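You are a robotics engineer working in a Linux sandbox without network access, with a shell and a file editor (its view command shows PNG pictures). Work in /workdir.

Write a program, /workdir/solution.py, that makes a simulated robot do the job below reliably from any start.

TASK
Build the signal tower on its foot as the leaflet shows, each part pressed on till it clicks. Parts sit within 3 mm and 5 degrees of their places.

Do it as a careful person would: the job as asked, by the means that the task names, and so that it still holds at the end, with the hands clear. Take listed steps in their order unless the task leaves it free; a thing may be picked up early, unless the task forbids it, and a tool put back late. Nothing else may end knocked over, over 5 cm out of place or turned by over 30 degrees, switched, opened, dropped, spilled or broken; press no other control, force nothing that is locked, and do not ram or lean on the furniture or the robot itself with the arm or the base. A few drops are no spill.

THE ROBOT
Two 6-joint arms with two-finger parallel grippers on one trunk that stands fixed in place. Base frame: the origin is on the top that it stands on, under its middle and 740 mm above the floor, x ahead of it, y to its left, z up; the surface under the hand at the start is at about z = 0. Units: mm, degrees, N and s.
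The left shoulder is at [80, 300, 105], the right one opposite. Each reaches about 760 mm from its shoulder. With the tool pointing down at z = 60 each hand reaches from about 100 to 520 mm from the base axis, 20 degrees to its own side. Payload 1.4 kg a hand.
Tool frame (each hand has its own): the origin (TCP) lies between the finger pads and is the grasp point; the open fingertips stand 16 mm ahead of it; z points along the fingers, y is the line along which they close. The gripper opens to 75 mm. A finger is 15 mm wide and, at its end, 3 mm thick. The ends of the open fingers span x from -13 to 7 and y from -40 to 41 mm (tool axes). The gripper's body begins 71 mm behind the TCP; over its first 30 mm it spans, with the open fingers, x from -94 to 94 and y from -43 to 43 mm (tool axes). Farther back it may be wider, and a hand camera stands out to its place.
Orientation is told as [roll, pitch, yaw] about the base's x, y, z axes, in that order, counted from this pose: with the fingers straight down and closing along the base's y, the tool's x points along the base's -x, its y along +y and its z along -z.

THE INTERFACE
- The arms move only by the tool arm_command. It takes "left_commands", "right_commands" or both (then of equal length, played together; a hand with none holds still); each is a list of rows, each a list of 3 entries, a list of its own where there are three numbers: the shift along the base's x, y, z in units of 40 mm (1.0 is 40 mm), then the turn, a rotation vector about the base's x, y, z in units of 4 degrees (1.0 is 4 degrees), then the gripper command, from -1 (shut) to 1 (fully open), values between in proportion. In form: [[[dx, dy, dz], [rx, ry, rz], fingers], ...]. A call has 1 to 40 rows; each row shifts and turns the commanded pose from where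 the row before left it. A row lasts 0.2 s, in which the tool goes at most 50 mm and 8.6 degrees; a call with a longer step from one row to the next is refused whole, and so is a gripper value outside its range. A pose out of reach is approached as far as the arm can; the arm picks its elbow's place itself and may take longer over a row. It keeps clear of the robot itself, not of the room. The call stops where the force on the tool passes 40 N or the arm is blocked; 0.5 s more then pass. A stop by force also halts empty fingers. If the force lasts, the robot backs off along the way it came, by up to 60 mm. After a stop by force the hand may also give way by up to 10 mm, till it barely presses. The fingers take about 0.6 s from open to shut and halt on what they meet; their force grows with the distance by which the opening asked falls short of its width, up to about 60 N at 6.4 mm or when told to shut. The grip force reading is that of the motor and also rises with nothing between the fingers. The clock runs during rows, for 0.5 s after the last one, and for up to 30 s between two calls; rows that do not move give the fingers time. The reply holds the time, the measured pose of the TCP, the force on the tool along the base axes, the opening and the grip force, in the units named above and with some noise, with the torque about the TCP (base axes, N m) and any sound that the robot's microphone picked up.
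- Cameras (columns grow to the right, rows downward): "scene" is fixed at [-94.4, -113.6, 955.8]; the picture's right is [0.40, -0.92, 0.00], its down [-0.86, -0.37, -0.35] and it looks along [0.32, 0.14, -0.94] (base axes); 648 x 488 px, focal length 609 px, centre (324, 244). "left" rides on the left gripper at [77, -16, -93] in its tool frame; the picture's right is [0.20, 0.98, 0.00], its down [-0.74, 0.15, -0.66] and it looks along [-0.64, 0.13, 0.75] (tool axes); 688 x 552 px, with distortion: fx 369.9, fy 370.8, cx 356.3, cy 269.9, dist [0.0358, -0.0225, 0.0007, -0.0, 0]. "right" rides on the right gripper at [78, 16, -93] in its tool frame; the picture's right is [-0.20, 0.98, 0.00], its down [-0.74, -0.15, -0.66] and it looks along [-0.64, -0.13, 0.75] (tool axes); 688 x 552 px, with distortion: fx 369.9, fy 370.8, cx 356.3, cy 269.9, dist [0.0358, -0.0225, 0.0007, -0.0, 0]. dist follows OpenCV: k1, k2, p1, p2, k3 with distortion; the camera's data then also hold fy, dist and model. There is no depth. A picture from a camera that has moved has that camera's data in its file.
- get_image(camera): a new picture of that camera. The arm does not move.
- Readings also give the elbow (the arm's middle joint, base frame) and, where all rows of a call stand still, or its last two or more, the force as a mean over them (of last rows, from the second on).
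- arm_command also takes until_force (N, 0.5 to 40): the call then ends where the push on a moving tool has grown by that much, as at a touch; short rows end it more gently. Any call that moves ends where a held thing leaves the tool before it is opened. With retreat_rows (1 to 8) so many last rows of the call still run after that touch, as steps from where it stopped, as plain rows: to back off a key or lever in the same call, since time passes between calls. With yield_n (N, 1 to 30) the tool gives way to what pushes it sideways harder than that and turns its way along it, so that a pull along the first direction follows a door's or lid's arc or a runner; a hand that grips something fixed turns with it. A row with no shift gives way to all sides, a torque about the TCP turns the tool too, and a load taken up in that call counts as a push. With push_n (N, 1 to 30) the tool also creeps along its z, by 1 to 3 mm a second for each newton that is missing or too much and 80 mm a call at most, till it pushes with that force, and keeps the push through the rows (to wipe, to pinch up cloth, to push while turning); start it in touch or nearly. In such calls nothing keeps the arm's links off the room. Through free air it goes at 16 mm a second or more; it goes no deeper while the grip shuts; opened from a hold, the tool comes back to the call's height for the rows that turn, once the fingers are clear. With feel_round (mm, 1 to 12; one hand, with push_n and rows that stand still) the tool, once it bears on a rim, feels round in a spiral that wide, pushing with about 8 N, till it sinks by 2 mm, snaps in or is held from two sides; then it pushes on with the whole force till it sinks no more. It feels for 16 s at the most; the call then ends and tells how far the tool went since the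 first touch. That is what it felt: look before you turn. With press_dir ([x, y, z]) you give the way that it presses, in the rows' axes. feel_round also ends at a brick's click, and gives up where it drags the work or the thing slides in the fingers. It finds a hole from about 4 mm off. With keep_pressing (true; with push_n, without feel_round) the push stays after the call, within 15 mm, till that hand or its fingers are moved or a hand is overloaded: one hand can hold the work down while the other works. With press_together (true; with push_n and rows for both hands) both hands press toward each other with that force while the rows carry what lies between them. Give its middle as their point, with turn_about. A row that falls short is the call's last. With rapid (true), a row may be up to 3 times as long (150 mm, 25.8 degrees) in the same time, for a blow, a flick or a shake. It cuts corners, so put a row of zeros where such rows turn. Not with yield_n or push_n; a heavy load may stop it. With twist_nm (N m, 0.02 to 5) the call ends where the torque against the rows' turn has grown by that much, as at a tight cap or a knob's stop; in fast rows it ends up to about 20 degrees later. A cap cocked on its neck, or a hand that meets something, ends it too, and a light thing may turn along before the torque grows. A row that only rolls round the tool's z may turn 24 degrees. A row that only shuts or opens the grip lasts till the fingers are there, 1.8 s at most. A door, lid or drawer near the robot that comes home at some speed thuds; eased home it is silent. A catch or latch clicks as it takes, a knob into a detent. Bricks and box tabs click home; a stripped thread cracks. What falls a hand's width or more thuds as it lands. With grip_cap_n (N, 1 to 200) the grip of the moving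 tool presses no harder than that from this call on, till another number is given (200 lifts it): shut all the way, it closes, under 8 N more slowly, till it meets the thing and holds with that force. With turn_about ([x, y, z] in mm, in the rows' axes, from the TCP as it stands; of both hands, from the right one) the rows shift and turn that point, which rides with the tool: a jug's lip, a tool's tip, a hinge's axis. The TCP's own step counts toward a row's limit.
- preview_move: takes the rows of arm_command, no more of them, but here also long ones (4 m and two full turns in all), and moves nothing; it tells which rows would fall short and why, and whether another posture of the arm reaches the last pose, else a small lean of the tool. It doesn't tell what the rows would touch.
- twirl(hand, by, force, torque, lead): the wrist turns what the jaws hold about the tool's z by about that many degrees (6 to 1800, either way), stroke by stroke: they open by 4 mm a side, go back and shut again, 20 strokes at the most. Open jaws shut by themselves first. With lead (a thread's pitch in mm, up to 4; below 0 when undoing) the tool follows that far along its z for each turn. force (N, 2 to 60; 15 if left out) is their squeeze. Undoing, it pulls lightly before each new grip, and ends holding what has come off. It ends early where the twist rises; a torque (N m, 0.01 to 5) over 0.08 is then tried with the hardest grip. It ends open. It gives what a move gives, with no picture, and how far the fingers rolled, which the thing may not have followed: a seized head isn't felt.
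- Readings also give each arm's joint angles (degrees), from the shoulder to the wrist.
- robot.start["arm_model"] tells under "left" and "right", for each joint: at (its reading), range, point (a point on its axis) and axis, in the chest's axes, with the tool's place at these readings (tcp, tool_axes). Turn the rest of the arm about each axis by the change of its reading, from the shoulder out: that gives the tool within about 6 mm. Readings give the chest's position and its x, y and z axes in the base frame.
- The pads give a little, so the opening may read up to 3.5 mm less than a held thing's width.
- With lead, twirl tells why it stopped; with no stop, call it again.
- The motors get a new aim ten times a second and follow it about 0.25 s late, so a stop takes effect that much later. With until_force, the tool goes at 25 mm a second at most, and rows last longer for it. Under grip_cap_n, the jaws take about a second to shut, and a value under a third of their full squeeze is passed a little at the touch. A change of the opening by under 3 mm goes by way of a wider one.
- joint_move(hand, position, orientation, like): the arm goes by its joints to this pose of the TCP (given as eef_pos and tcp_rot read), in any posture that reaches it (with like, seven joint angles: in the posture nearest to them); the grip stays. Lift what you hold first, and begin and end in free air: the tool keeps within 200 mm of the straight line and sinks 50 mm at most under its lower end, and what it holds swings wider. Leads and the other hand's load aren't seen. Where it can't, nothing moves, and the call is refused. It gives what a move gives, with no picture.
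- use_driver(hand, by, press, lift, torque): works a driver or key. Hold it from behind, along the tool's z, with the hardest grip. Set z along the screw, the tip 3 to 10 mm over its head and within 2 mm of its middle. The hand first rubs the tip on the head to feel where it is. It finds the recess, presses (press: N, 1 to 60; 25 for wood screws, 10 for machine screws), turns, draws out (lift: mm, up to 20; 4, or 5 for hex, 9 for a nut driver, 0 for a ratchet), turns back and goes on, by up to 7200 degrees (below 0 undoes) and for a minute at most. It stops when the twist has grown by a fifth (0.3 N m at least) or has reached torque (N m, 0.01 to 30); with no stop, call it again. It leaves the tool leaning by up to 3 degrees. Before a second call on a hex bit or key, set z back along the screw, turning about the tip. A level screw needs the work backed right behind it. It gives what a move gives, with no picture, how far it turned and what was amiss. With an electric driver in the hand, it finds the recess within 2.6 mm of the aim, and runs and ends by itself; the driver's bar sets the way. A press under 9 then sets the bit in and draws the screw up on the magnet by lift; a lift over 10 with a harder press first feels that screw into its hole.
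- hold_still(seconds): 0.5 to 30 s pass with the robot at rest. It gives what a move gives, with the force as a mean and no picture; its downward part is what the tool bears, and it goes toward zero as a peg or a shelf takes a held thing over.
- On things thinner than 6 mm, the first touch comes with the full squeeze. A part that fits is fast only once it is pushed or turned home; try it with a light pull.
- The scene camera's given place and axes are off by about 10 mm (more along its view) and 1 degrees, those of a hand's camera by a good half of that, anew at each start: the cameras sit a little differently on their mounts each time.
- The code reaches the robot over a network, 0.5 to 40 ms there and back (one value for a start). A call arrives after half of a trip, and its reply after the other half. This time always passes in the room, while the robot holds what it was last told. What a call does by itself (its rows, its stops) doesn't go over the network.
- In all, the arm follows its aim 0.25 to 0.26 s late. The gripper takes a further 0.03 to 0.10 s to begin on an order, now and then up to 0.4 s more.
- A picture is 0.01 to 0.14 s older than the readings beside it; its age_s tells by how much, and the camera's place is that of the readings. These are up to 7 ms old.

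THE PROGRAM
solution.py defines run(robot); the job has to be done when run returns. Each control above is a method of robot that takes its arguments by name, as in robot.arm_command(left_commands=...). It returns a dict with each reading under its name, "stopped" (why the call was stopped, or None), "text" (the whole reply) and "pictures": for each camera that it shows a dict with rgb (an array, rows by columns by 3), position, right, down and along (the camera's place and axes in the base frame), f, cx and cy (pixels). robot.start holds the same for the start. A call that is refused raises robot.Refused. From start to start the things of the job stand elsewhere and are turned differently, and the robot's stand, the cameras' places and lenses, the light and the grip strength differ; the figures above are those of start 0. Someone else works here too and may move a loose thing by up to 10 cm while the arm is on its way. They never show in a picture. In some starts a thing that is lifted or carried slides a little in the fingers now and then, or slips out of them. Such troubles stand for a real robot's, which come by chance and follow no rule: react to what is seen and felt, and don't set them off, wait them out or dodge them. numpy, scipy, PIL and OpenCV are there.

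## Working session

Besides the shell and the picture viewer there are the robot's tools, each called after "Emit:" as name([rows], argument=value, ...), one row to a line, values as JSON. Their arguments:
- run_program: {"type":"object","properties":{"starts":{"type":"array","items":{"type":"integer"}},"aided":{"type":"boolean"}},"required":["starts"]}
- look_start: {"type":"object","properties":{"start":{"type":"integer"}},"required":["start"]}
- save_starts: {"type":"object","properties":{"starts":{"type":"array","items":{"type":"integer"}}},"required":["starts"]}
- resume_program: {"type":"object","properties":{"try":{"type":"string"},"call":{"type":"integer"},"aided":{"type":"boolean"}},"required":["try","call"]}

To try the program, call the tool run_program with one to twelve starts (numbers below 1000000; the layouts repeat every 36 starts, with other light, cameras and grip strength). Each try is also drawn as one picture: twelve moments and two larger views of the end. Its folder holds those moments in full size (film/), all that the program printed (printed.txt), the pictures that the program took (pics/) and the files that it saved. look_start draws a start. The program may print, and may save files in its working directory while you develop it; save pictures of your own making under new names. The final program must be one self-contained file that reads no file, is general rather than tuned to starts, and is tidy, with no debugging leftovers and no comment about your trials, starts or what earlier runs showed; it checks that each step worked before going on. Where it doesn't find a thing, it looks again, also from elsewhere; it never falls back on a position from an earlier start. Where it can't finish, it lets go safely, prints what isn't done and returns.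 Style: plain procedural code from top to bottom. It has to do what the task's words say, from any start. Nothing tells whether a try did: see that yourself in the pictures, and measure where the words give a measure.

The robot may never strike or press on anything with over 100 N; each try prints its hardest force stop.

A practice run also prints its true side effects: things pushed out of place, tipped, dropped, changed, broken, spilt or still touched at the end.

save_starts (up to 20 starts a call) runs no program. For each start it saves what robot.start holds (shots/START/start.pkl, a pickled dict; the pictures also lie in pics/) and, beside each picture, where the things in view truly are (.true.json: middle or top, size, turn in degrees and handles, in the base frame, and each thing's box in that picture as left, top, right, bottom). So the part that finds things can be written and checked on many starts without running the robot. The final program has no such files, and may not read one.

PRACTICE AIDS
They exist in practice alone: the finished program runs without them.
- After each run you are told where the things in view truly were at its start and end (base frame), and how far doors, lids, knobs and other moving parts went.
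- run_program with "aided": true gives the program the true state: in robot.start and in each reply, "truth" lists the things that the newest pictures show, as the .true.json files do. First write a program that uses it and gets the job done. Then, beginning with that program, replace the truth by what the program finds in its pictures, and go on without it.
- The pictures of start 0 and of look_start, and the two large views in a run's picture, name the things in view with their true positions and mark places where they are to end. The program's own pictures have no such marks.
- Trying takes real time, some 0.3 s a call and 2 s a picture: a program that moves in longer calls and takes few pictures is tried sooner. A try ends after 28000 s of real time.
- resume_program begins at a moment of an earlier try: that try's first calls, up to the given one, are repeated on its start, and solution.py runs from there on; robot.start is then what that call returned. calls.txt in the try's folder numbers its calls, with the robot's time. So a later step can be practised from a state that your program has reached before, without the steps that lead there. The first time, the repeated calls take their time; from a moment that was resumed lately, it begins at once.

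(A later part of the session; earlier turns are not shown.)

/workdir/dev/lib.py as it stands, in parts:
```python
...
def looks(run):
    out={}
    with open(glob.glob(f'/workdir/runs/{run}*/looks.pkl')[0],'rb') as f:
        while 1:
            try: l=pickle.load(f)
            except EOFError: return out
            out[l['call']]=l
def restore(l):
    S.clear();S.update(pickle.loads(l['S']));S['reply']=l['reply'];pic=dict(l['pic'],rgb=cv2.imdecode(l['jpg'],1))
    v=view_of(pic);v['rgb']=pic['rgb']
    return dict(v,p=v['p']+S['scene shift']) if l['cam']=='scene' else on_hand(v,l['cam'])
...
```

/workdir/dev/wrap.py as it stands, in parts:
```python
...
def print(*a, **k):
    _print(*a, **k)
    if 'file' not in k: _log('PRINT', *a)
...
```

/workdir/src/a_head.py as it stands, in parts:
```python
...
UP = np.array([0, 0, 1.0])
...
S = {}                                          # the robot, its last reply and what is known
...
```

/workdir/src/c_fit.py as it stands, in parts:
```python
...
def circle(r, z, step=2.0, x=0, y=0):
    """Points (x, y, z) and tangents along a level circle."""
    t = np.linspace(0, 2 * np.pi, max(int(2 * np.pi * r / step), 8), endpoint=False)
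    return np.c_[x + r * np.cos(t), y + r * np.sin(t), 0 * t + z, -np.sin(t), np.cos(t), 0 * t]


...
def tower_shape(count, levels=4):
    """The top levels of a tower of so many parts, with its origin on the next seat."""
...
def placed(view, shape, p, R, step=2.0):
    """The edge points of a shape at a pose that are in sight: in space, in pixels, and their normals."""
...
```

```bash
cd /workdir && cat src/g_job.py
```

```text
# ---------------------------------------------------------------- planning

def others(*names):
    return [p for name, p in S['parts'].items() if name not in names]


def table_stances(hand, name, place, leans, count, parts, limits=ROOMY):
    return stances(hand, place, (kind_of(name)['grasp'] + 2, HOVER), leans, count, parts, limits)


def tower_stances(hand, count, leans=TOWER_LEANS, limits=ROOMY):
    kind = kind_of(ORDER[count])
    heights = (seat_height(count) + kind['grasp'], tower_height(count) + kind['grasp'] + 25)
    return stances(hand, S['foot'], heights, leans, max(count - 1, 0), others(*ORDER[:count + 1]), limits)


def direct_plan(name, place):
    """The best (comfort, hand, heading, lean) to take a part from a place onto the tower in its turn."""
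    count, plans = ORDER.index(name), []
    for hand in HANDS:
        drops = tower_stances(hand, count)
        if drops:
            grasps = table_stances(hand, name, place, list(drops), count, others(*ORDER[:count + 1]))
            plans += [(comfort + drops[lean][0], hand, yaw, lean) for lean, (comfort, yaw) in grasps.items()]
    return max(plans, default=None)


def free_spots(name):
    """Free places on the table in front of the robot, the roomiest and handiest first."""
    foot, spots = S['foot'], []
    for p in (np.array([x, y, 0.0]) for x in range(100, 421, 20) for y in range(-300, 241, 20)):
        room = min([norm(p - q) for q in others(name)] + [norm(p - foot) - 45]
                   + [norm(p[:2] - q) - 70 for q in [(0, 0)] + [arm_base(hand) for hand in HANDS]]
                   + [to_board(p, board) + 20 for board in S['boards']])
        if room > 80:
            spots.append((min(room, 110) - norm(p - foot) / 10, p))
    return [p for _, p in sorted(spots, key=lambda spot: -spot[0])]


def drop_spots(hand, name, lean, limits):
    """Places and headings for this hand to put a part down at."""
    for p in free_spots(name)[:120]:
        for _, yaw in table_stances(hand, name, p, [lean], S['built'], others(name), limits).values():
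            yield p, yaw


def interim_spot(hand, name, lean):
    """A place and a heading to put a part down at, so that it can go onto the tower from there."""
    return next((spot for spot in drop_spots(hand, name, lean, ROOMY) if direct_plan(name, spot[0])), None)


def relay_plan(name, limits):
    """The best (comfort, hand, heading, lean) to move a part to a handier place."""
    grasps = [(comfort, hand, yaw, lean) for hand in HANDS for lean, (comfort, yaw)
              in table_stances(hand, name, S['parts'][name], TABLE_LEANS, S['built'], others(name), limits).items()]
    return next((plan for plan in sorted(grasps, reverse=True) if interim_spot(plan[1], name, plan[3])), None)


def next_pick():
    """The part to take next, and how. Parts that are hard to get at are moved while the tower is low."""
    left = ORDER[S['built']:]
    for name in left:
        if name in S['parts'] and not direct_plan(name, S['parts'][name]):
            plan = relay_plan(name, ROOMY) or name == left[0] and relay_plan(name, TIGHT)
            if plan:
                return name, plan
    plan = direct_plan(left[0], S['parts'][left[0]])
    if not plan:
        raise RuntimeError(f'no hand can get at the {left[0]}')
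    return left[0], plan


# ---------------------------------------------------------------- the steps of the job

def search(names):
    """Looks from more and more places till these parts are all on the map."""
    scan_scene()
    spots = [np.array([x, y, 0.0]) for x in (200, 340, 40) for y in (-160, 160, -330, 330, 0, -460, 460)]
    for spot in spots:
        if all(name in S['parts'] for name in names):
            return
        hand = 'left' if spot[1] > 0 else 'right'
        views = stances(hand, spot, (125,), (0, 10), S['built'], None, ROOMY)
        if views:
            lean = max(views, key=lambda lean: views[lean][0])
            fingers(hand, OPEN)
            travel(hand, spot + 125 * UP, views[lean][1], lean)
            scan_scene()
            scan_below(hand, look(hand))


def find_fixtures():
    """Finds the leaflets and the foot in the scene camera's picture; tells whether both showed."""
    view = without_robot(scene_view(), HANDS)
    score, board = find_board(view, -320, 240)
    if score < 0.3:
        return False
    score, next_board = find_board(view, 520, 900)
    S['boards'] = [np.array(board), np.array(next_board if score > 0.4 else (board[0] - 50, 580, 0))]
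    view, shape = masked(view, board_corners(board)), tower_shape(0)
    fits = [refine(view, shape, p, np.eye(3), (p, np.eye(3)), (10, 10, 1, 0.3, 0.3, 3))
            for p in rough_places(view, shape, np.array([250, 0, seat_height(0)]), np.eye(3), 220, 0)]
    foot = max(fits, key=lambda fit: fit['score'])
    S['foot'] = foot['p'] * [1, 1, 0]
    return foot['share'] > 0.55


def survey():
    """Finds the leaflets, the foot and the parts, and ties the scene camera and both hands to the foot."""
    if not find_fixtures():
        for hand, side in HANDS.items():
            nudge(hand, (-130, -40 * side, 60))
        if not find_fixtures():
            raise RuntimeError('the leaflet or the foot does not show')
    scan_scene()
    for hand in HANDS:
        park(hand)
    scan_scene()
    for hand in HANDS:
        travel(hand, S['foot'] + 90 * UP, bearing(hand, S['foot']), 15)
        see_tower(hand, look(hand), 0, 70)
        share = 0.5 if hand == 'right' else 1
        shift = S['error'][hand][0] * [-share, -share, 0]
        S['error'] = {side: (offset + shift * offset.any(), bend) for side, (offset, bend) in S['error'].items()}
        S['scene shift'], S['foot'] = S['scene shift'] + shift, S['foot'] + shift
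        S['boards'] = [board + shift for board in S['boards']]
        S['parts'] = {name: p + shift for name, p in S['parts'].items()}
    search(ORDER)


def grasp(hand, name, place, axes, R):
    """Lowers the open fingers round a part that stands at a place, and shuts them on it."""
    lean = tilt_of(R @ DOWN)
    reach(hand, place + grasp_height(name, lean) * UP - R @ PAD, R, 1.2, 8)
    p, R = pose(hand)
    fingers(hand, 0)
    if not 44 < S['reply'][hand + '_finger_gap'] < 53:
        raise RuntimeError(f'the fingers did not close on the {name}')
    S['held'] = dict(hand=hand, name=name, p=(place - p) @ R, R=R.T @ axes)


def held_lean():
    """How the fingers lean when the part that they hold is upright."""
    x, _, z = S['held']['R'][:, 2]
    return np.degrees(np.arctan2(-x, -z))


def pick(hand, name, yaw, lean):
    """Takes a part from the table."""
    R = attitude(yaw, lean)
    S['grip'][hand] = OPEN
    travel(hand, S['parts'][name] + HOVER * UP, yaw, lean)
    expected, place = S['parts'][name], see_part(hand, look(hand), name, 36)
    if norm(place - expected) > 20:
        raise RuntimeError(f'the {name} has been moved')
    for height in (kind_of(name)['height'] + 10, grasp_height(name, lean) + 5):
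        p, goal = pose(hand)[0], place + height * UP - R @ PAD
        if norm((goal - p)[:2]) > 5:
            reach(hand, np.r_[goal[:2], p[2]], R, 4)
        reach(hand, goal, R, 2.5)
        place = see_part(hand, look(hand), name, 6)
    grasp(hand, name, place, np.eye(3), R)
    del S['parts'][name]
    nudge(hand, HOVER * UP)
    see_held(hand, look(hand))


def bring_held(hand, target, within):
    """Moves the held part, upright, to stand at target."""
    held, (_, R) = S['held'], pose(hand)
    if tilt_of(R @ held['R']) > 1:
        R = between(R @ held['R'][:, 2], UP) @ R
    reach(hand, target - R @ held['p'], R, within, 8)


def let_go(hand):
    S['held'] = None
    fingers(hand, 66)


def put_down(hand, place, yaw):
    """Sets the held part down on a free place of the table."""
    name = S['held']['name']
    travel(hand, place + (HOVER + kind_of(name)['grasp']) * UP, yaw, held_lean())
    see_held(hand, look(hand))
    bring_held(hand, place + 12 * UP, 2)
    bring_held(hand, place + 1 * UP, 2)
    let_go(hand)
    S['parts'][name] = place
    nudge(hand, HOVER * UP)
    see_part(hand, look(hand), name, 16)


def mount(hand, yaw):
    """Lines the held part up with the tower and lets it go onto the spigot.

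    The part does not touch the tower while it is gripped, for a push from the side opens the joints below.
    """
    count, name = S['built'], S['held']['name']
    top, last = tower_height(count) - seat_height(count), 7.5
    travel(hand, S['foot'] + (tower_height(count) + kind_of(name)['grasp'] + 28) * UP, yaw, held_lean())
    seat = see_tower(hand, see_held(hand, look(hand)), count, 30)
    for height in [top + 9] + [13] * (top > 5) + [last] * 5:
        bring_held(hand, seat + height * UP, 0.6 if height == last else 2)
        see_tower(hand, see_held(hand, look(hand)), count, 4)
        p, R = pose(hand)
        off = p + R @ S['held']['p'] - seat
        if height == last and norm(off[:2]) < 1 and off[2] < last + 2 and tilt_of(R @ S['held']['R']) < 2:
            break
    let_go(hand)
    S.update(built=count + 1, presses=0, awaited=S['snaps'] + 1)


def see_top(hand, gap):
    """Lifts the fingers over the part that was put on last, sets them to a gap, and gives its place and axes."""
    count, R = S['built'] - 1, pose(hand)[1]
    reach(hand, S['foot'] + (tower_height(count + 1) + 10) * UP - R @ TIP, R, 3, 8)
    fingers(hand, gap)
    view, (p, R) = look(hand), pose(hand)
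    fit = near_or_far(view, ORDER[count], S['foot'] + (seat_height(count) + 1) * UP, np.eye(3), 12)
    if fit['share'] < 0.55:
        see_tower(hand, view, count, 12)
        S.update(built=count, awaited=0)
        raise RuntimeError(f'the {ORDER[count]} has not stayed on the tower')
    see_tower(hand, without_part(view, ORDER[count], fit), count, 8)
    p_new, R_new = pose(hand)
    return p_new + R_new @ R.T @ (fit['p'] - p), R_new @ R.T @ fit['R']


def push(hand, most, snaps):
    """Pushes down with the fingertips till more than so many joints have clicked, and eases off again.

    The aim goes just the way that the arm yields, so that the tower gets no push from the side.
    """
    (_, shift, spin), (p, R) = give(hand), pose(hand)
    start, depth = p + R @ TIP, 0
    while depth < most and S['snaps'] == snaps:
        p, R = pose(hand)
        if norm((p + R @ TIP - start)[:2]) > 8 or S['reply'][hand + '_force'][2] > 17:
            break
        nudge(hand, -2 * shift, -2 * spin, 2)
        depth += 2
    nudge(hand, depth * shift, depth * spin, 2)


def press(hand, top):
    """Presses on the tower's top with the fingertips."""
    R, touch, snaps = pose(hand)[1], top + unit(give(hand)[0] * [1, 1, 0]), S['snaps']
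    reach(hand, touch + 4 * UP - R @ TIP, R, 1.2, 4)
    nudge(hand, (touch - R @ TIP - pose(hand)[0]) * UP, pace=2)
    push(hand, 26, snaps)
    nudge(hand, 12 * UP, pace=4)


def refasten(count):
    """Grips a low part of the finished tower from the side and pushes it home again.

    A joint that has let go does not click under a push that comes through the parts above it.
    """
    place = S['foot'] + (seat_height(count + 1) - 6) * UP
    plans = [(comfort, hand, yaw) for hand in HANDS
             for comfort, yaw in stances(hand, place, (0, 50), [SIDE_LEAN], count + 1, [], TIGHT, 1.1).values()]
    if not plans:
        raise RuntimeError(f'no hand can get at the {ORDER[count]}')
    _, hand, yaw = max(plans)
    R, away = attitude(yaw, SIDE_LEAN), UP + 1.1 * turn(yaw * UP)[:, 0]
    S['grip'][hand] = OPEN
    travel(hand, place + 50 * away, yaw, SIDE_LEAN)
    for span, goal in ((40, place + 30 * away), (8, place + 5 * away), (4, place)):
        see_tower(hand, look(hand), len(ORDER), span, 10)
        reach(hand, goal - R @ PAD, R, span / 4, 8)
    fingers(hand, 54)
    snaps = S['snaps']
    fingers(hand, 44)
    push(hand, 20, snaps)
    fingers(hand, OPEN)
    nudge(hand, 50 * away, pace=8)


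def fasten(hand):
    """Presses the part that was put on last till it clicks; takes it up again if it sits askew or will not click."""
    count, name = S['built'] - 1, ORDER[S['built'] - 1]
    place, axes = see_top(hand, 33 if name.endswith('lens') else 0)
    if S['presses'] < 2 and tilt_of(axes) < 4 and place[2] < seat_height(count) + 4.5:
        S['presses'] += 1
        press(hand, place + kind_of(name)['height'] * axes[:, 2])
        return
    print(f'the {name} does not sit right')
    fingers(hand, 66)
    grasp(hand, name, place, axes, pose(hand)[1])
    S.update(built=count, awaited=0)
    nudge(hand, (tower_height(count) - seat_height(count) + 20) * UP, pace=3)


def open_joints():
    return S['built'] - S['snaps'] + S['pops']


def set_aside():
    """Puts the held part down, if it can where it will go onto the tower from."""
    hand, name, lean = S['held']['hand'], S['held']['name'], held_lean()
    spot = interim_spot(hand, name, lean) or next(drop_spots(hand, name, lean, TIGHT), None)
    if not spot:
        raise RuntimeError(f'there is no place for the {name}')
    put_down(hand, *spot)


def fetch():
    """Picks up the part that is due, or one that has to be moved first."""
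    due = ORDER[S['built']]
    search([due])
    if due not in S['parts']:
        S['not there'] = []
        raise RuntimeError(f'the {due} does not show anywhere')
    name, (_, hand, yaw, lean) = next_pick()
    S['failed'].append((hand, S['parts'][name], yaw, lean))
    pick(hand, name, yaw, lean)
    S['failed'].pop()


def next_step():
    """Does the next thing that the job needs."""
    if S['held']:
        hand, lean = S['held']['hand'], held_lean()
        drops = S['held']['name'] == ORDER[S['built']] and tower_stances(hand, S['built'], [lean], (3, 2, 7.5))
        if drops:
            mount(hand, drops[lean][1])
        else:
            set_aside()
    elif S['snaps'] < S['awaited']:
        fasten(S['hand'])
    elif S['built'] < len(ORDER):
        fetch()
    else:
        S['repairs'] += 1
        refasten((open_joints() + S['repairs'] - 2) % 3)


def back_off():
    """After a mishap: opens empty fingers and lifts the hand that moved last, as far as it goes."""
    hand = S['hand']
    with suppress(RuntimeError):
        if not S['held']:
            fingers(hand, OPEN)
        if pose(hand)[0][2] < max(90, tower_height(S['built']) + 50):
            nudge(hand, 50 * UP, pace=10)


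def begin(robot):
    S.update({'robot': robot, 'reply': robot.start, 'model': robot.start['arm_model'], 'mount': {}, 'park': {},
              'error': dict.fromkeys(HANDS, (np.zeros(3), np.eye(3))), 'grip': dict.fromkeys(HANDS, OPEN),
              'parts': {}, 'not there': [], 'failed': [], 'scene shift': np.zeros(3), 'right limit': -395,
              'built': 0, 'snaps': 0, 'pops': 0, 'awaited': 0, 'repairs': 0, 'held': None, 'hand': 'left'})
    for hand, yaw in (('left', 20), ('right', 0)):
        R = attitude(yaw, 20)
        p = np.r_[arm_base(hand), 190] + turn(yaw * UP)[:, 0] * 210
        S['park'][hand] = inverse(hand, p[None], R[None])[0][0]


def run(robot):
    begin(robot)
    for hand in HANDS:
        calibrate(hand)
    survey()
    failures = 0
    for _ in range(80):
        if S['built'] == len(ORDER) and open_joints() <= 0 or failures > 10 or S['repairs'] > 5:
            break
        try:
            next_step()
        except RuntimeError as trouble:
            print(trouble)
            failures += 1
            back_off()
    for hand in HANDS:
        park(hand)
```

```bash
cd /workdir && cat dev/wrap.py dev/lib.py dev/show.py dev/build.py dev/ed.py; ls runs | tail -15; ls runs/039_start120; head -c 5000 runs/039_start112/log.txt
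```

```text
# ======================= development wrapper
import pickle, time, traceback
_D = dict(calls=0, pics=0, looks=[], cps={})
_f = lambda a, n=1: str(np.round(np.asarray(a, float), n).tolist()).replace(', ', ',')
def _log(*a):
    with open('log.txt', 'a') as o: print(f"[{_D['calls']}]", *a, file=o)
def _snap(): return pickle.dumps({k: v for k, v in S.items() if k not in ('robot', 'reply')})
class _Spy:
    def __init__(s, r): s.r = r; s.start = r.start; s.Refused = r.Refused
    def __getattr__(s, n):
        def call(**k):
            out = getattr(s.r, n)(**k); _D['calls'] += 1
            if n == 'get_image':
                _D['pics'] += 1
                _D['looks'].append(dict(call=_D['calls'], cam=k['camera'], S=_snap(), pic={a: b for a, b in out['pictures'][k['camera']].items() if a != 'rgb'},
                    jpg=cv2.imencode('.png', out['pictures'][k['camera']]['rgb'])[1], truth=out.get('truth'), reply={a: b for a, b in S['reply'].items() if a not in ('pictures', 'truth', 'arm_model')}))
                with open('looks.pkl', 'ab') as o: pickle.dump(_D['looks'].pop(), o)
                t = [(x['name'][:9], x['centre'], x['foot_top_z'][0], x['tilt']) for x in out.get('truth') or [] if 'foot' in S and 'tilt' in x and norm(np.array(x['centre'][:2]) - S['foot'][:2]) < 45 and k['camera'] != 'scene']
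                _log('   pic', k['camera'], *sorted(t, key=lambda x: x[2])[-2:])
            elif n == 'arm_command':
                h = 'left' if 'left_commands' in k else 'right'
                extra = [l[:200] for l in out['text'].split('\n') if not l.startswith(('left_', 'right_', 'chest', 'time_s')) and 'joints allow' not in l]
                _log('   mv', h[0], len(k[h + '_commands']), _f(40 * np.sum([r[0] for r in k[h + '_commands']], 0)), '>', _f(out[h + '_eef_pos']), _f(out[h + '_tcp_rot']), 'F', _f(out[h + '_force']), 'g', out[h + '_finger_gap'], *extra)
                if extra and not extra == ['heard: snap']: print(f"[{_D['calls']}]", *extra)
            return out
        return call
def _trace(name, after=None, before=None):
    if name not in globals(): return
    fn = globals()[name]
    def w(*a, **k):
        if before: before(*a, **k)
        out = fn(*a, **k)
        if after: after(out, *a, **k)
        return out
    globals()[name] = w
def _cp():
    _D['cps'][_D['calls']] = _snap(); pickle.dump(_D['cps'], open('cps.pkl', 'wb'))
def _rel(h):
    if not S['held']: return ''
    p, R = pose(h)
    return 'off ' + _f(p + R @ S['held']['p'] - S['foot'] - seat_height(S['built']) * UP) + ' tilt ' + _f(np.degrees((R @ S['held']['R'][:, 2])[:2]))
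_err = lambda h: f"err {_f(S['error'][h][0])} bend {_f(turn_of(S['error'][h][1]))}"
_trace('locate', lambda o, v, sh, p, R, *a: _log('  locate', a, 'share %.2f %.1f' % (o['share'], o['score']), 'd', _f(o['p'] - p), 'tilt', _f(np.degrees((o['R'][:, 2] - R[:, 2])[:2]))))
_trace('see_part', lambda o, h, v, n, s: _log('  see_part', n, _f(o), _err(h)))
_trace('see_held', lambda o, h, *a: _log('  held', _f(S['held']['p']), _f(np.degrees(S['held']['R'][:2, 2]))))
_trace('see_tower', lambda o, h, *a: _log('  tower', _err(h), _rel(h)))
_trace('fit_fingers', lambda o, h, p: _log('  calib', h, '%.2f' % o[0], _f(o[1]['p'])))
_trace('note', lambda o, f: _log('  note', *[f'{n}:{s:.2f}{_f(p[:2], 0)}' for n, (s, p) in f.items()]))
for _n in ('survey', 'search', 'pick', 'mount', 'press', 'grasp', 'see_top', 'back_off', 'put_down', 'park', 'travel', 'refasten', 'push', 'reseat', 'recover', 'fasten', 'lay_up', 'stand_up'):
    _trace(_n, before=lambda *a, _n=_n: (_log(_n.upper(), *[_f(x) if isinstance(x, (np.ndarray, float)) else x for x in a if not isinstance(x, dict) and np.ndim(x) < 2]), _cp()))
_trace('next_step', before=lambda: (_cp(), _log('STEP built', S['built'], 'snaps', S['snaps'], 'pops', S['pops'])))
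_run = run
_print = print
def print(*a, **k):
    _print(*a, **k)
    if 'file' not in k: _log('PRINT', *a)
def run(robot):
    t = time.time()
    try:
        if RESUME:
            S.update(pickle.loads(RESUME)); _D['calls'] = RESUME_CALL
            if 'snaps' not in S: S.update(snaps=S['clicks'], pops=0, awaited=0, repairs=0, presses=0)
            S['robot'] = _Spy(robot); S['reply'] = robot.start
            if 'left_eef_pos' not in robot.start: S['reply'] = robot.hold_still(seconds=0.5)
            exec(RESUME_CODE, globals())
        else:
            _run(_Spy(robot))
    finally:
        _print('END built', S.get('built'), 'snaps', S.get('snaps'), 'pops', S.get('pops'), 'calls', _D['calls'], 'pics', _D['pics'], 'real %.0f' % (time.time() - t), 'cpu %.0f' % time.process_time())
import glob,pickle,json,numpy as np,cv2,sys,time
src=''.join(open(f).read() for f in sorted(glob.glob('/workdir/src/[a-z]_*.py')))
exec(compile(src,'sol','exec'),globals())
STARTS=sorted(int(f.split('/')[-2]) for f in glob.glob('/workdir/shots/*/start.pkl'))
def load(s):
    st=pickle.load(open(f'/workdir/shots/{s}/start.pkl','rb'));S.clear();S['reply']=st;S['model']=st['arm_model'];S['error']=dict.fromkeys(HANDS,(np.zeros(3),np.eye(3)));return st
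def truth(s,cam='scene'):
    return json.load(open(f'/workdir/shots/{s}/pics/000_{cam}.true.json'))['things']
def short(n):
    return {'black terminal base':'black base','white top cap':'white cap'}.get(n,n.replace(' unit',''))
def mont(ims,out='/workdir/dev/v.png',cols=4,sc=0.7):
    ims=[cv2.resize(i,None,fx=sc,fy=sc,interpolation=cv2.INTER_AREA if sc<1 else cv2.INTER_CUBIC) for i in ims]
    H=max(i.shape[0] for i in ims);W=max(i.shape[1] for i in ims)
    rows=(len(ims)+cols-1)//cols
    o=np.zeros((rows*H,cols*W,3),np.uint8)
    for k,i in enumerate(ims): o[k//cols*H:k//cols*H+i.shape[0],k%cols*W:k%cols*W+i.shape[1]]=i
    cv2.imwrite(out,o[:,:,::-1])
def looks(run):
    out={}
    with open(glob.glob(f'/workdir/runs/{run}*/looks.pkl')[0],'rb') as f:
        while 1:
            try: l=pickle.load(f)
            except EOFError: return out
            out[l['call']]=l
def restore(l):
    S.clear();S.update(pickle.loads(l['S']));S['reply']=l['reply'];pic=dict(l['pic'],rgb=cv2.imdecode(l['jpg'],1))
    v=view_of(pic);v['rgb']=pic['rgb']
    return dict(v,p=v['p']+S['scene shift']) if l['cam']=='scene' else on_hand(v,l['cam'])
def draw(v,items,sc=2.5,half=120,txt=''):
    """items: (view,shape,fit)"""
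    D=[]
    for w,sh,f in items:
        P,uv,n=placed(w,sh,f['p'],f['R']);off,g=nearest_edges(w,uv,n,1.5);D.append((uv,(np.abs(off)<.9)&(g>.025)))
    U=np.vstack([d[0] for d in D]);c=((U.min(0)+U.max(0))/2).round()
    M=np.array([[-sc,0,sc*(c[0]+half)],[0,-sc,sc*(c[1]+half)]],float)
    im=cv2.warpAffine((255*(v['rgb']/255.)**0.7).astype(np.uint8),M,(int(2*half*sc),int(2*half*sc)),flags=cv2.INTER_CUBIC)
    for uv,ok in D:
        for u,o in zip(uv@M[:,:2].T+M[:,2],ok): cv2.circle(im,(int(u[0]*8),int(u[1]*8)),8,(0,255,255) if o else (255,0,255),-1,cv2.LINE_AA,3)
    cv2.putText(im,txt,(5,20),0,.6,(255,255,0),2)
    return im
def raw(l,sc=1):
    im=cv2.imdecode(l['jpg'],1);im=np.ascontiguousarray(im if l['cam']=='scene' else im[::-1,::-1]);cv2.putText(im,str(l['call']),(5,25),0,0.8,(255,255,0),2);return im
exec(open('/workdir/dev/lib.py').read())
L=looks(sys.argv[1]);cs=[int(c) for c in sys.argv[2].split(',')] if sys.argv[2]!='all' else sorted(L)
box=[int(x) for x in sys.argv[3].split(',')] if len(sys.argv)>3 else None
ims=[]
for c in cs:
    im=raw(L[c])
    if box: im=np.ascontiguousarray(im[box[1]:box[3],box[0]:box[2]]);cv2.putText(im,str(c),(5,20),0,0.6,(255,255,0),2)
    ims.append((255*(im/255.)**0.7).astype(np.uint8))
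mont(ims,cols=int(sys.argv[5]) if len(sys.argv)>5 else 4,sc=float(sys.argv[4]) if len(sys.argv)>4 else 0.6)
"""build.py [final] | build.py resume TRY CALL CODEFILE"""
import sys,glob,pickle
src=''.join(open(f).read() for f in sorted(glob.glob('/workdir/src/[a-z]_*.py')))
if sys.argv[1:]!=['final']:
    if sys.argv[1:2]==['resume']:
        c=int(sys.argv[3]);st=pickle.load(open(sys.argv[2]+'/cps.pkl','rb'))[c]
        src+=f"\nRESUME={st!r}\nRESUME_CALL={c}\nRESUME_CODE={open(sys.argv[4]).read()!r}\n"
    else: src+="\nRESUME=None\n"
    src+=open('/workdir/dev/wrap.py').read()
compile(src,'s','exec');open('/workdir/solution.py','w').write(src)
import re
def sub(f,a,b,n=1):
    s=open(f).read(); assert s.count(a)>=1,(f,a); open(f,'w').write(s.replace(a,b) if n==0 else s.replace(a,b,n))
def fn(f,name,text):
    """replace a top-level function"""
    s=open(f).read();m=re.search(r'^def %s\(.*?(?=^\n\n\S|\Z)'%name,s,re.S|re.M);assert m,name
    open(f,'w').write(s[:m.start()]+text.strip('\n')+'\n'+s[m.end():])
A,B,C,D,E,F,G=[f'/workdir/src/{x}.py' for x in 'a_head b_arm c_fit d_find e_move f_look g_job'.split()]
036_start0
037_start0
038_start0
039_start112
039_start120
039_start125
039_start126
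039_start133
039_start138
039_start143
039_start146
039_start151
039_start159
039_start164
039_start177
calls.txt
cps.pkl
film
film.png
log.txt
looks.pkl
pics
printed.txt
solution.py
[0]   calib left 1.00 [71.6,-11.6,-88.3]
[0]   calib right 1.00 [83.1,17.5,-102.6]
[0] SURVEY
[1]    pic scene
[2]    pic scene
[2]   note yellow lens:1.05[196.0,-67.0] red lens:1.04[177.0,-236.0] red lamp:1.00[306.0,-47.0] green lens:0.99[242.0,30.0] green lamp:0.99[350.0,-247.0] white cap:0.97[378.0,169.0] yellow lamp:0.97[342.0,65.0] black base:0.95[453.0,-56.0]
[2] PARK left
[3]    mv l 7 [-141.5,74.2,65.1] > [257.9,372.1,190.4] [0.0,-19.7,20.1] F [0.7,0.0,1.3] g 74.9
[3] PARK right
[4]    mv r 9 [-129.3,-2.6,59.1] > [269.6,-301.5,190.4] [0.0,-19.6,0.1] F [1.8,0.2,2.1] g 74.9
[5]    pic scene
[5]   note red lens:1.04[177.0,-236.0] yellow lens:1.04[196.0,-67.0] green lens:1.01[241.0,30.0] yellow lamp:1.00[342.0,65.0] red lamp:1.00[306.0,-47.0] green lamp:0.98[350.0,-247.0] black base:0.97[453.0,-56.0] white cap:0.96[378.0,169.0]
[5] TRAVEL left [320.4,-141.2,90.0] -59.5 15
[5] PARK right
```

```bash
cd /workdir && ls runs/039_start112/pics; cat > dev/t50.py <<'E'
exec(open('/workdir/dev/lib.py').read())
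L=looks('039_start112');v=restore(L[2]);print(S['foot'],S['boards'])
for t in L[2]['truth']: print(t['name'],t.get('centre'),{k:t[k] for k in t if k not in('name','centre')} if 'foot' in t['name'] else '')
im=v['rgb'].copy()
sh=tower_shape(0)
P,uv,n=placed(v,sh,S['foot']+26*UP,np.eye(3))
im=cv2.resize(im,None,fx=2,fy=2,interpolation=cv2.INTER_CUBIC)
for u in uv: cv2.circle(im,(int(u[0]*2+1),int(u[1]*2+1)),1,(255,0,255),-1)
cv2.imwrite('dev/v.png',im[:,:,::-1])
E
python3 dev/t50.py
```

```text
000_left.json
000_left.png
000_right.json
000_right.png
000_scene.json
000_scene.png
001_scene.json
001_scene.png
002_scene.json
002_scene.png
006_scene.json
006_scene.png
[ 320.36729318 -141.20243067    0.        ] [array([ 530, -160,    3]), array([480, 580,   0])]
black terminal base [412.0, -47.0, 15.0] 
green lamp unit [308.0, -236.0, 19.0] 
green lens [201.0, 42.0, 19.0] 
yellow lamp unit [305.0, 74.0, 19.0] 
yellow lens [156.0, -53.0, 19.0] 
red lamp unit [267.0, -36.0, 19.0] 
red lens [136.0, -223.0, 19.0] 
grey buzzer [332.0, -361.0, 14.0] 
white top cap [341.0, 178.0, 9.0] 
orange finger pin [320.0, 345.0, 24.0] 
orange finger pin [320.0, 385.0, 24.0] 
orange finger pin [320.0, 425.0, 24.0] 
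brass air fitting [225.0, 408.0, 20.0] 
leaflet [580.0, -152.0, 133.0] 
leaflet [549.0, 570.0, 133.0] 
```

View /workdir/dev/v.png

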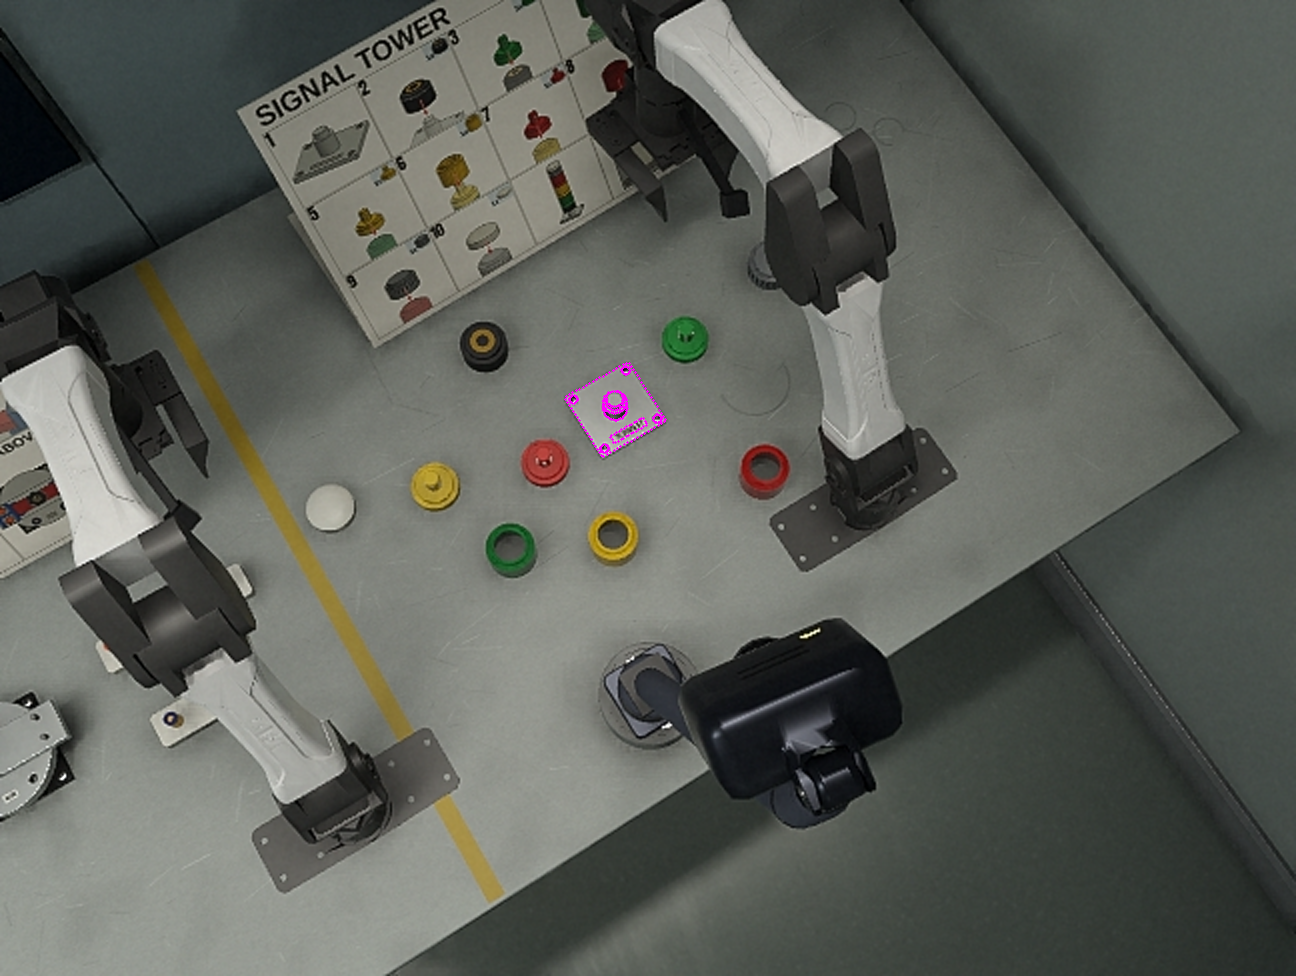

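```bash
cd /workdir && grep -v "^\[[0-9]*\]   note" runs/039_start120/log.txt | sed -n 1,150p | cut -c1-220
```

```text
[0]   calib left 0.95 [86.3,-19.3,-98.0]
[0]   calib right 0.99 [81.4,20.6,-95.5]
[0] SURVEY
[1]    pic scene
[2]    pic scene
[2] PARK left
[3]    mv l 7 [-141.2,74.6,58.3] > [256.2,372.8,190.2] [0.1,-19.8,20.2] F [0.1,-1.7,0.1] g 74.9
[3] PARK right
[4]    mv r 9 [-129.2,-2.6,59.0] > [267.7,-301.4,189.4] [0.0,-19.6,-0.3] F [1.7,0.6,2.5] g 74.9
[5]    pic scene
[5] TRAVEL left [239.8,-79.6,90.0] -64.7 15
[5] PARK right
[6]    mv l 19 [-18.4,-447.8,-84.0] > [237.4,-76.6,106.8] [0.1,-15.1,-64.9] F [-0.9,1.7,-0.6] g 74.9
[7]    pic left
[7]   locate (70, 6) share 0.72 8.8 d [-9.3,-4.6,2.1] tilt [1.6,0.2]
[7]   tower err [7.2,4.3,-1.9] bend [-1.5,-0.5,0.4] 
[7] TRAVEL right [232.6,-83.9,90.0] 51.4 15
[7] PARK left
[8]    mv l 19 [19.9,448.4,83.2] > [258.8,373.4,190.5] [0.2,-20.2,19.9] F [1.5,2.4,1.9] g 74.9
[9]    mv r 10 [-38.3,213.3,-83.0] > [230.7,-86.6,108.0] [0.2,-15.6,51.3] F [-1.5,-2.5,-1.6] g 74.9
[10]    pic right
[10]   locate (70, 6) share 0.73 8.6 d [1.2,11.9,0.7] tilt [-0.9,0.3]
[10]   tower err [0.0,-12.3,-0.7] bend [-0.8,0.3,0.2] 
[10] SEARCH ['black base', 'green lamp', 'green lens', 'yellow lamp', 'yellow lens', 'red lamp', 'red lens', 'grey buzzer', 'white cap']
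[11]    pic scene
[12]    mv r 3 [0.0,0.0,0.0] > [230.7,-86.4,108.0] [0.3,-15.6,51.3] F [-1.2,-1.8,-0.4] g 74.9
[12] TRAVEL right [200.0,-160.0,125.0] 45.0 0
[12] PARK left
[13]    mv r 3 [-31.4,-68.2,34.7] > [199.3,-154.5,140.9] [-0.8,0.0,45.8] F [0.7,0.4,-0.7] g 74.9
[14]    pic scene
[15]    pic right
[16]    mv l 3 [0.0,0.0,0.0] > [258.7,373.1,190.3] [0.2,-20.1,19.9] F [0.5,1.2,0.5] g 74.9
[16] TRAVEL left [200.0,160.0,125.0] -45.0 10
[16] PARK right
[17]    mv r 10 [70.6,-145.5,49.0] > [269.9,-300.6,191.5] [-0.1,-19.9,-0.4] F [1.5,0.9,1.4] g 74.9
[18]    mv l 11 [-61.5,-216.5,-46.8] > [196.9,157.1,142.4] [-1.6,-9.5,-44.6] F [-0.1,1.3,-0.5] g 74.9
[19]    pic scene
[20]    pic left
[20] STEP built 0 snaps 0 pops 0
[20] SEARCH ['black base']
[21]    pic scene
[21] PICK right black base 91.9 35
[21] TRAVEL right [183.0,228.0,68.0] 91.9 35
[21] PARK left
[22]    mv l 11 [60.4,214.7,47.6] > [257.0,370.1,187.9] [0.0,-20.1,20.1] F [0.1,-1.3,-2.2] g 74.9
[23]    mv r 23 [-86.4,524.1,-109.0] > [184.1,221.7,81.7] [-1.1,-35.3,92.0] F [-2.0,-5.9,-1.7] g 74.9
[24]    pic right
[24]   locate (36, 6) share 0.89 13.0 d [-0.1,3.0,7.6] tilt [-0.7,-1.8]
[24]   see_part black base [181.9,228.8,0.0] err [0.0,-6.1,-7.9] bend [-1.5,2.1,0.7]
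[25]    mv r 2 [-1.9,2.7,-21.4] > [183.5,225.2,59.0] [-1.5,-37.0,92.5] F [0.8,2.5,-0.2] g 74.9
[26]    pic right
[26]   locate (6, 2) share 0.82 12.2 d [-0.7,1.0,0.7] tilt [-0.0,0.1]
[26]   see_part black base [181.2,229.9,0.0] err [0.0,-6.1,-8.7] bend [-1.5,2.0,0.7]
[27]    mv r 2 [-2.0,0.3,-23.8] > [180.7,226.5,37.8] [-2.3,-37.2,93.2] F [0.9,1.7,1.7] g 74.9
[28]    mv r 2 [0.6,-0.7,-1.8] > [180.8,225.6,35.8] [-2.2,-37.1,93.1] F [-0.2,-1.1,0.8] g 74.9
[29]    pic right
[29]   locate (6, 2) share 0.81 11.6 d [-1.3,0.9,-0.2] tilt [-0.1,-0.1]
[29]   see_part black base [179.8,230.7,0.0] err [0.0,-6.1,-8.4] bend [-1.6,2.0,0.7]
[29] GRASP right black base [179.8,230.7,0.0]
[30]    mv r 1 [-0.7,0.7,-5.9] > [180.1,226.0,30.3] [-2.3,-37.1,93.2] F [-0.2,0.6,1.7] g 74.9
[31]    mv r 3 [0.0,0.0,0.0] > [180.3,226.4,29.9] [-2.3,-37.2,93.2] F [0.2,-0.3,2.2] g 48.3
[32]    mv r 5 [0.0,0.0,68.0] > [180.8,224.5,93.9] [-2.1,-36.7,93.1] F [0.2,-0.3,-2.5] g 48.3
[33]    pic right
[33]   locate (4, 2.0) share 0.81 11.7 d [0.2,0.6,0.5] tilt [-0.0,0.1]
[33]   held [2.9,-0.3,24.1] [-33.0,-0.1]
[33] STEP built 0 snaps 0 pops 0
[33] MOUNT right -0.3
[33] TRAVEL right [232.6,-77.8,69.0] -0.3 35.2
[33] PARK left
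[34]    mv r 16 [41.2,-296.0,-3.2] > [221.9,-67.2,93.1] [-2.6,-37.2,1.1] F [0.9,2.5,0.3] g 48.3
[35]    pic right ('black ter', [231.0, -72.0, 83.0], 67.0, 2)
[35]   locate (4, 2.0) share 0.71 9.9 d [0.0,0.0,-0.1] tilt [0.1,0.0]
[35]   held [2.9,-0.3,24.2] [-33.1,-0.1]
[35]   locate (30, 6) share 0.66 6.9 d [-0.3,-2.5,-6.8] tilt [1.7,-1.6]
[35]   tower err [-1.7,-1.8,-2.2] bend [-0.3,0.3,-0.1] off [-0.2,7.7,43.8] tilt [-1.6,1.8]
[36]    mv r 4 [0.8,-8.4,-24.5] > [222.8,-78.2,68.7] [-0.8,-36.2,-0.6] F [-1.1,2.4,0.2] g 48.3
[37]    mv r 2 [-0.1,1.8,-0.1] > [223.0,-77.8,68.4] [-0.8,-36.2,-0.6] F [-0.1,-1.9,-1.1] g 48.3
[38]    mv r 2 [-0.2,1.6,0.2] > [222.7,-76.0,69.3] [-0.6,-36.3,-0.5] F [0.1,-1.6,-1.0] g 48.3
[39]    pic right ('black ter', [232.0, -82.0, 59.0], 44.0, 0)
[39]   locate (4, 2.0) share 0.69 9.6 d [-0.1,0.1,0.0] tilt [-0.0,-0.1]
[39]   held [2.9,-0.2,24.1] [-33.1,-0.2]
[39]   locate (4, 1.5) share 0.39 4.7 d [-0.4,0.4,-0.2] tilt [-0.1,0.4]
[39]   locate (10.0, 1.5) share 0.43 5.0 d [-1.7,1.0,0.7] tilt [-0.0,0.3]
[39]   locate (25.0, 6) share 0.71 7.6 d [-1.8,1.3,0.7] tilt [0.3,-0.0]
[39]   tower err [-0.1,-3.1,-3.0] bend [-0.3,-0.0,-0.2] off [1.9,-1.8,19.2] tilt [-1.1,0.2]
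[39]   tower err [-0.1,-3.1,-3.0] bend [-0.3,-0.0,-0.2] off [1.9,-1.8,19.2] tilt [-1.1,0.2]
[39]   tower err [-0.1,-3.1,-3.0] bend [-0.3,-0.0,-0.2] off [1.9,-1.8,19.2] tilt [-1.1,0.2]
[40]    mv r 1 [-1.5,1.8,-5.9] > [220.8,-74.2,64.4] [-0.2,-35.1,-0.7] F [0.5,-1.9,-0.7] g 48.3
[41]    pic right ('black ter', [230.0, -80.0, 54.0], 39.0, 1)
[41]   locate (4, 2.0) share 0.69 9.9 d [-0.1,-0.0,0.0] tilt [-0.0,0.0]
[41]   held [3.0,-0.2,24.1] [-33.0,-0.2]
[41]   locate (4, 1.5) share 0.54 5.6 d [0.0,-0.3,0.0] tilt [0.1,0.4]
[41]   locate (10.0, 1.5) share 0.51 5.5 d [-0.0,-0.4,0.0] tilt [0.0,0.4]
[41]   locate (25.0, 6) share 0.77 7.7 d [-0.1,-0.2,0.0] tilt [0.1,0.1]
[41]   tower err [-0.1,-2.9,-3.0] bend [-0.3,-0.1,-0.1] off [-0.4,0.3,14.0] tilt [-0.0,-0.2]
[41]   tower err [-0.1,-2.9,-3.0] bend [-0.3,-0.1,-0.1] off [-0.4,0.3,14.0] tilt [-0.0,-0.2]
[41]   tower err [-0.1,-2.9,-3.0] bend [-0.3,-0.1,-0.1] off [-0.4,0.3,14.0] tilt [-0.0,-0.2]
[42]    mv r 1 [0.4,-0.3,-6.5] > [221.5,-74.5,57.6] [-0.1,-35.1,-0.9] F [-0.2,0.5,-0.5] g 48.3
[43]    pic right ('black ter', [230.0, -80.0, 47.0], 32.0, 1)
[43]   locate (4, 2.0) share 0.69 9.8 d [-0.1,-0.0,0.0] tilt [0.0,0.0]
[43]   held [3.0,-0.3,24.0] [-33.0,-0.1]
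[43]   locate (4, 1.5) share 0.54 4.9 d [-0.1,-0.1,0.3] tilt [0.2,0.4]
[43]   locate (10.0, 1.5) share 0.54 4.9 d [-0.4,-0.0,0.5] tilt [0.2,0.4]
[43]   locate (25.0, 6) share 0.74 6.7 d [-1.0,0.0,1.0] tilt [0.5,-0.1]
[43]   tower err [0.7,-2.9,-4.1] bend [-0.3,-0.6,-0.2] off [1.1,-0.1,6.3] tilt [-0.5,-0.2]
[43]   tower err [0.7,-2.9,-4.1] bend [-0.3,-0.6,-0.2] off [1.1,-0.1,6.3] tilt [-0.5,-0.2]
[43]   tower err [0.7,-2.9,-4.1] bend [-0.3,-0.6,-0.2] off [1.1,-0.1,6.3] tilt [-0.5,-0.2]
[44]    mv r 1 [-1.1,0.1,1.2] > [220.8,-74.0,57.7] [-0.1,-35.1,-0.7] F [0.6,-0.4,-1.8] g 48.3
[45]    mv r 1 [-0.3,-0.3,0.8] > [220.6,-74.4,58.6] [-0.1,-35.1,-0.8] F [-0.5,-0.4,-1.0] g 48.3
[46]    pic right ('black ter', [230.0, -80.0, 48.0], 33.0, 1)
[46]   locate (4, 2.0) share 0.70 9.6 d [0.0,0.0,-0.0] tilt [0.0,-0.0]
[46]   held [3.0,-0.3,24.1] [-33.1,-0.2]
[46]   locate (4, 1.5) share 0.51 4.9 d [-0.1,0.6,-0.1] tilt [0.0,0.1]
[46]   locate (10.0, 1.5) share 0.52 4.9 d [-0.2,0.7,-0.0] tilt [0.0,0.1]
[46]   locate (25.0, 6) share 0.73 6.5 d [-0.5,0.7,0.3] tilt [-0.1,-0.0]
[46]   tower err [1.2,-3.6,-4.4] bend [-0.3,-0.5,-0.2] off [0.8,-0.6,6.9] tilt [-0.4,-0.2]
[46]   tower err [1.2,-3.6,-4.4] bend [-0.3,-0.5,-0.2] off [0.8,-0.6,6.9] tilt [-0.4,-0.2]
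[46]   tower err [1.2,-3.6,-4.4] bend [-0.3,-0.5,-0.2] off [0.8,-0.6,6.9] tilt [-0.4,-0.2]
[47]    mv r 3 [0.0,0.0,0.0] > [220.7,-74.0,59.8] [0.0,-34.9,-0.8] F [-0.5,1.4,0.4] g 66.6
[47] STEP built 1 snaps 0 pops 0
[47] FASTEN right
[47] SEE_TOP right 0
[48]    mv r 4 [3.3,-0.1,25.2] > [223.6,-73.7,82.9] [0.2,-35.1,-1.2] F [0.0,-1.0,-2.7] g 66.6
[49]    mv r 3 [0.0,0.0,0.0] > [224.3,-74.1,84.5] [0.0,-34.9,-1.0] F [-1.1,-0.9,-0.6] g 0.0
[50]    pic right ('black ter', [230.0, -80.0, 42.0], 27.0, 0)
[50]   locate (12, 6.0) share 0.82 11.3 d [2.5,-1.3,-0.6] tilt [-0.8,-0.2]
[50]   locate (8, 1.5) share 0.51 4.3 d [1.5,-0.8,-0.3] tilt [0.2,0.3]
[50]   locate (20.0, 6) share 0.76 6.5 d [3.5,-1.5,-2.2] tilt [-0.6,0.1]
[50]   tower err [-1.6,-2.2,-2.1] bend [-0.4,0.1,-0.1] 
[50]   tower err [-1.6,-2.2,-2.1] bend [-0.4,0.1,-0.1] 
[50] PRESS right [231.6,-77.7,57.7]
[51]    mv r 2 [2.6,-0.9,-5.1] > [226.5,-74.9,80.2] [-0.2,-34.9,-0.9] F [-0.3,0.2,1.5] g 0.0
[52]    mv r 3 [0.0,0.0,-4.8] > [225.4,-74.4,75.5] [-0.3,-34.9,-0.6] F [-0.1,-0.9,4.5] g 0.0 heard: snap
[52] PUSH right 26 0
[53]    mv r 1 [0.0,0.0,0.0] > [225.4,-74.4,75.5] [-0.3,-34.9,-0.6] F [-0.2,-0.8,5.4] g 0.0
[54]    mv r 4 [0.0,0.0,12.0] > [225.6,-74.1,84.2] [-0.3,-34.9,-0.6] F [0.4,1.0,-0.9] g 0.0
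[54] STEP built 1 snaps 1 pops 0
[54] SEARCH ['green lamp']
[55]    pic scene
[55] PICK right green lamp -8.5 -20
[55] TRAVEL right [139.2,-241.4,68.0] -8.5 -20
[55] PARK left
[56]    mv r 19 [-79.9,-165.8,2.2] > [148.1,-238.7,88.1] [-0.3,19.7,-8.4] F [0.2,-0.3,1.5] g 74.9
[57]    pic right ('black ter', [230.0, -80.0, 41.0], 26.0, 0)
[57]   locate (36, 6) share 0.88 11.0 d [-4.5,-2.1,-4.1] tilt [-0.4,-1.0]
[57]   see_part green lamp [134.0,-245.1,0.0] err [-1.6,-2.2,1.9] bend [0.6,0.4,0.2]
[58]    mv r 1 [-7.7,-4.9,0.0] > [139.9,-243.5,88.6] [0.5,19.6,-8.7] F [1.5,0.6,0.3] g 74.9
[59]    mv r 2 [0.5,-0.1,-26.2] > [137.6,-243.5,63.6] [0.7,19.8,-8.4] F [-0.2,0.5,1.7] g 74.9
[60]    mv r 2 [2.0,-0.0,-0.8] > [139.3,-243.9,62.4] [0.6,20.0,-8.4] F [-1.7,0.3,-0.9] g 74.9
[61]    pic right ('black ter', [230.0, -80.0, 41.0], 26.0, 0)
```

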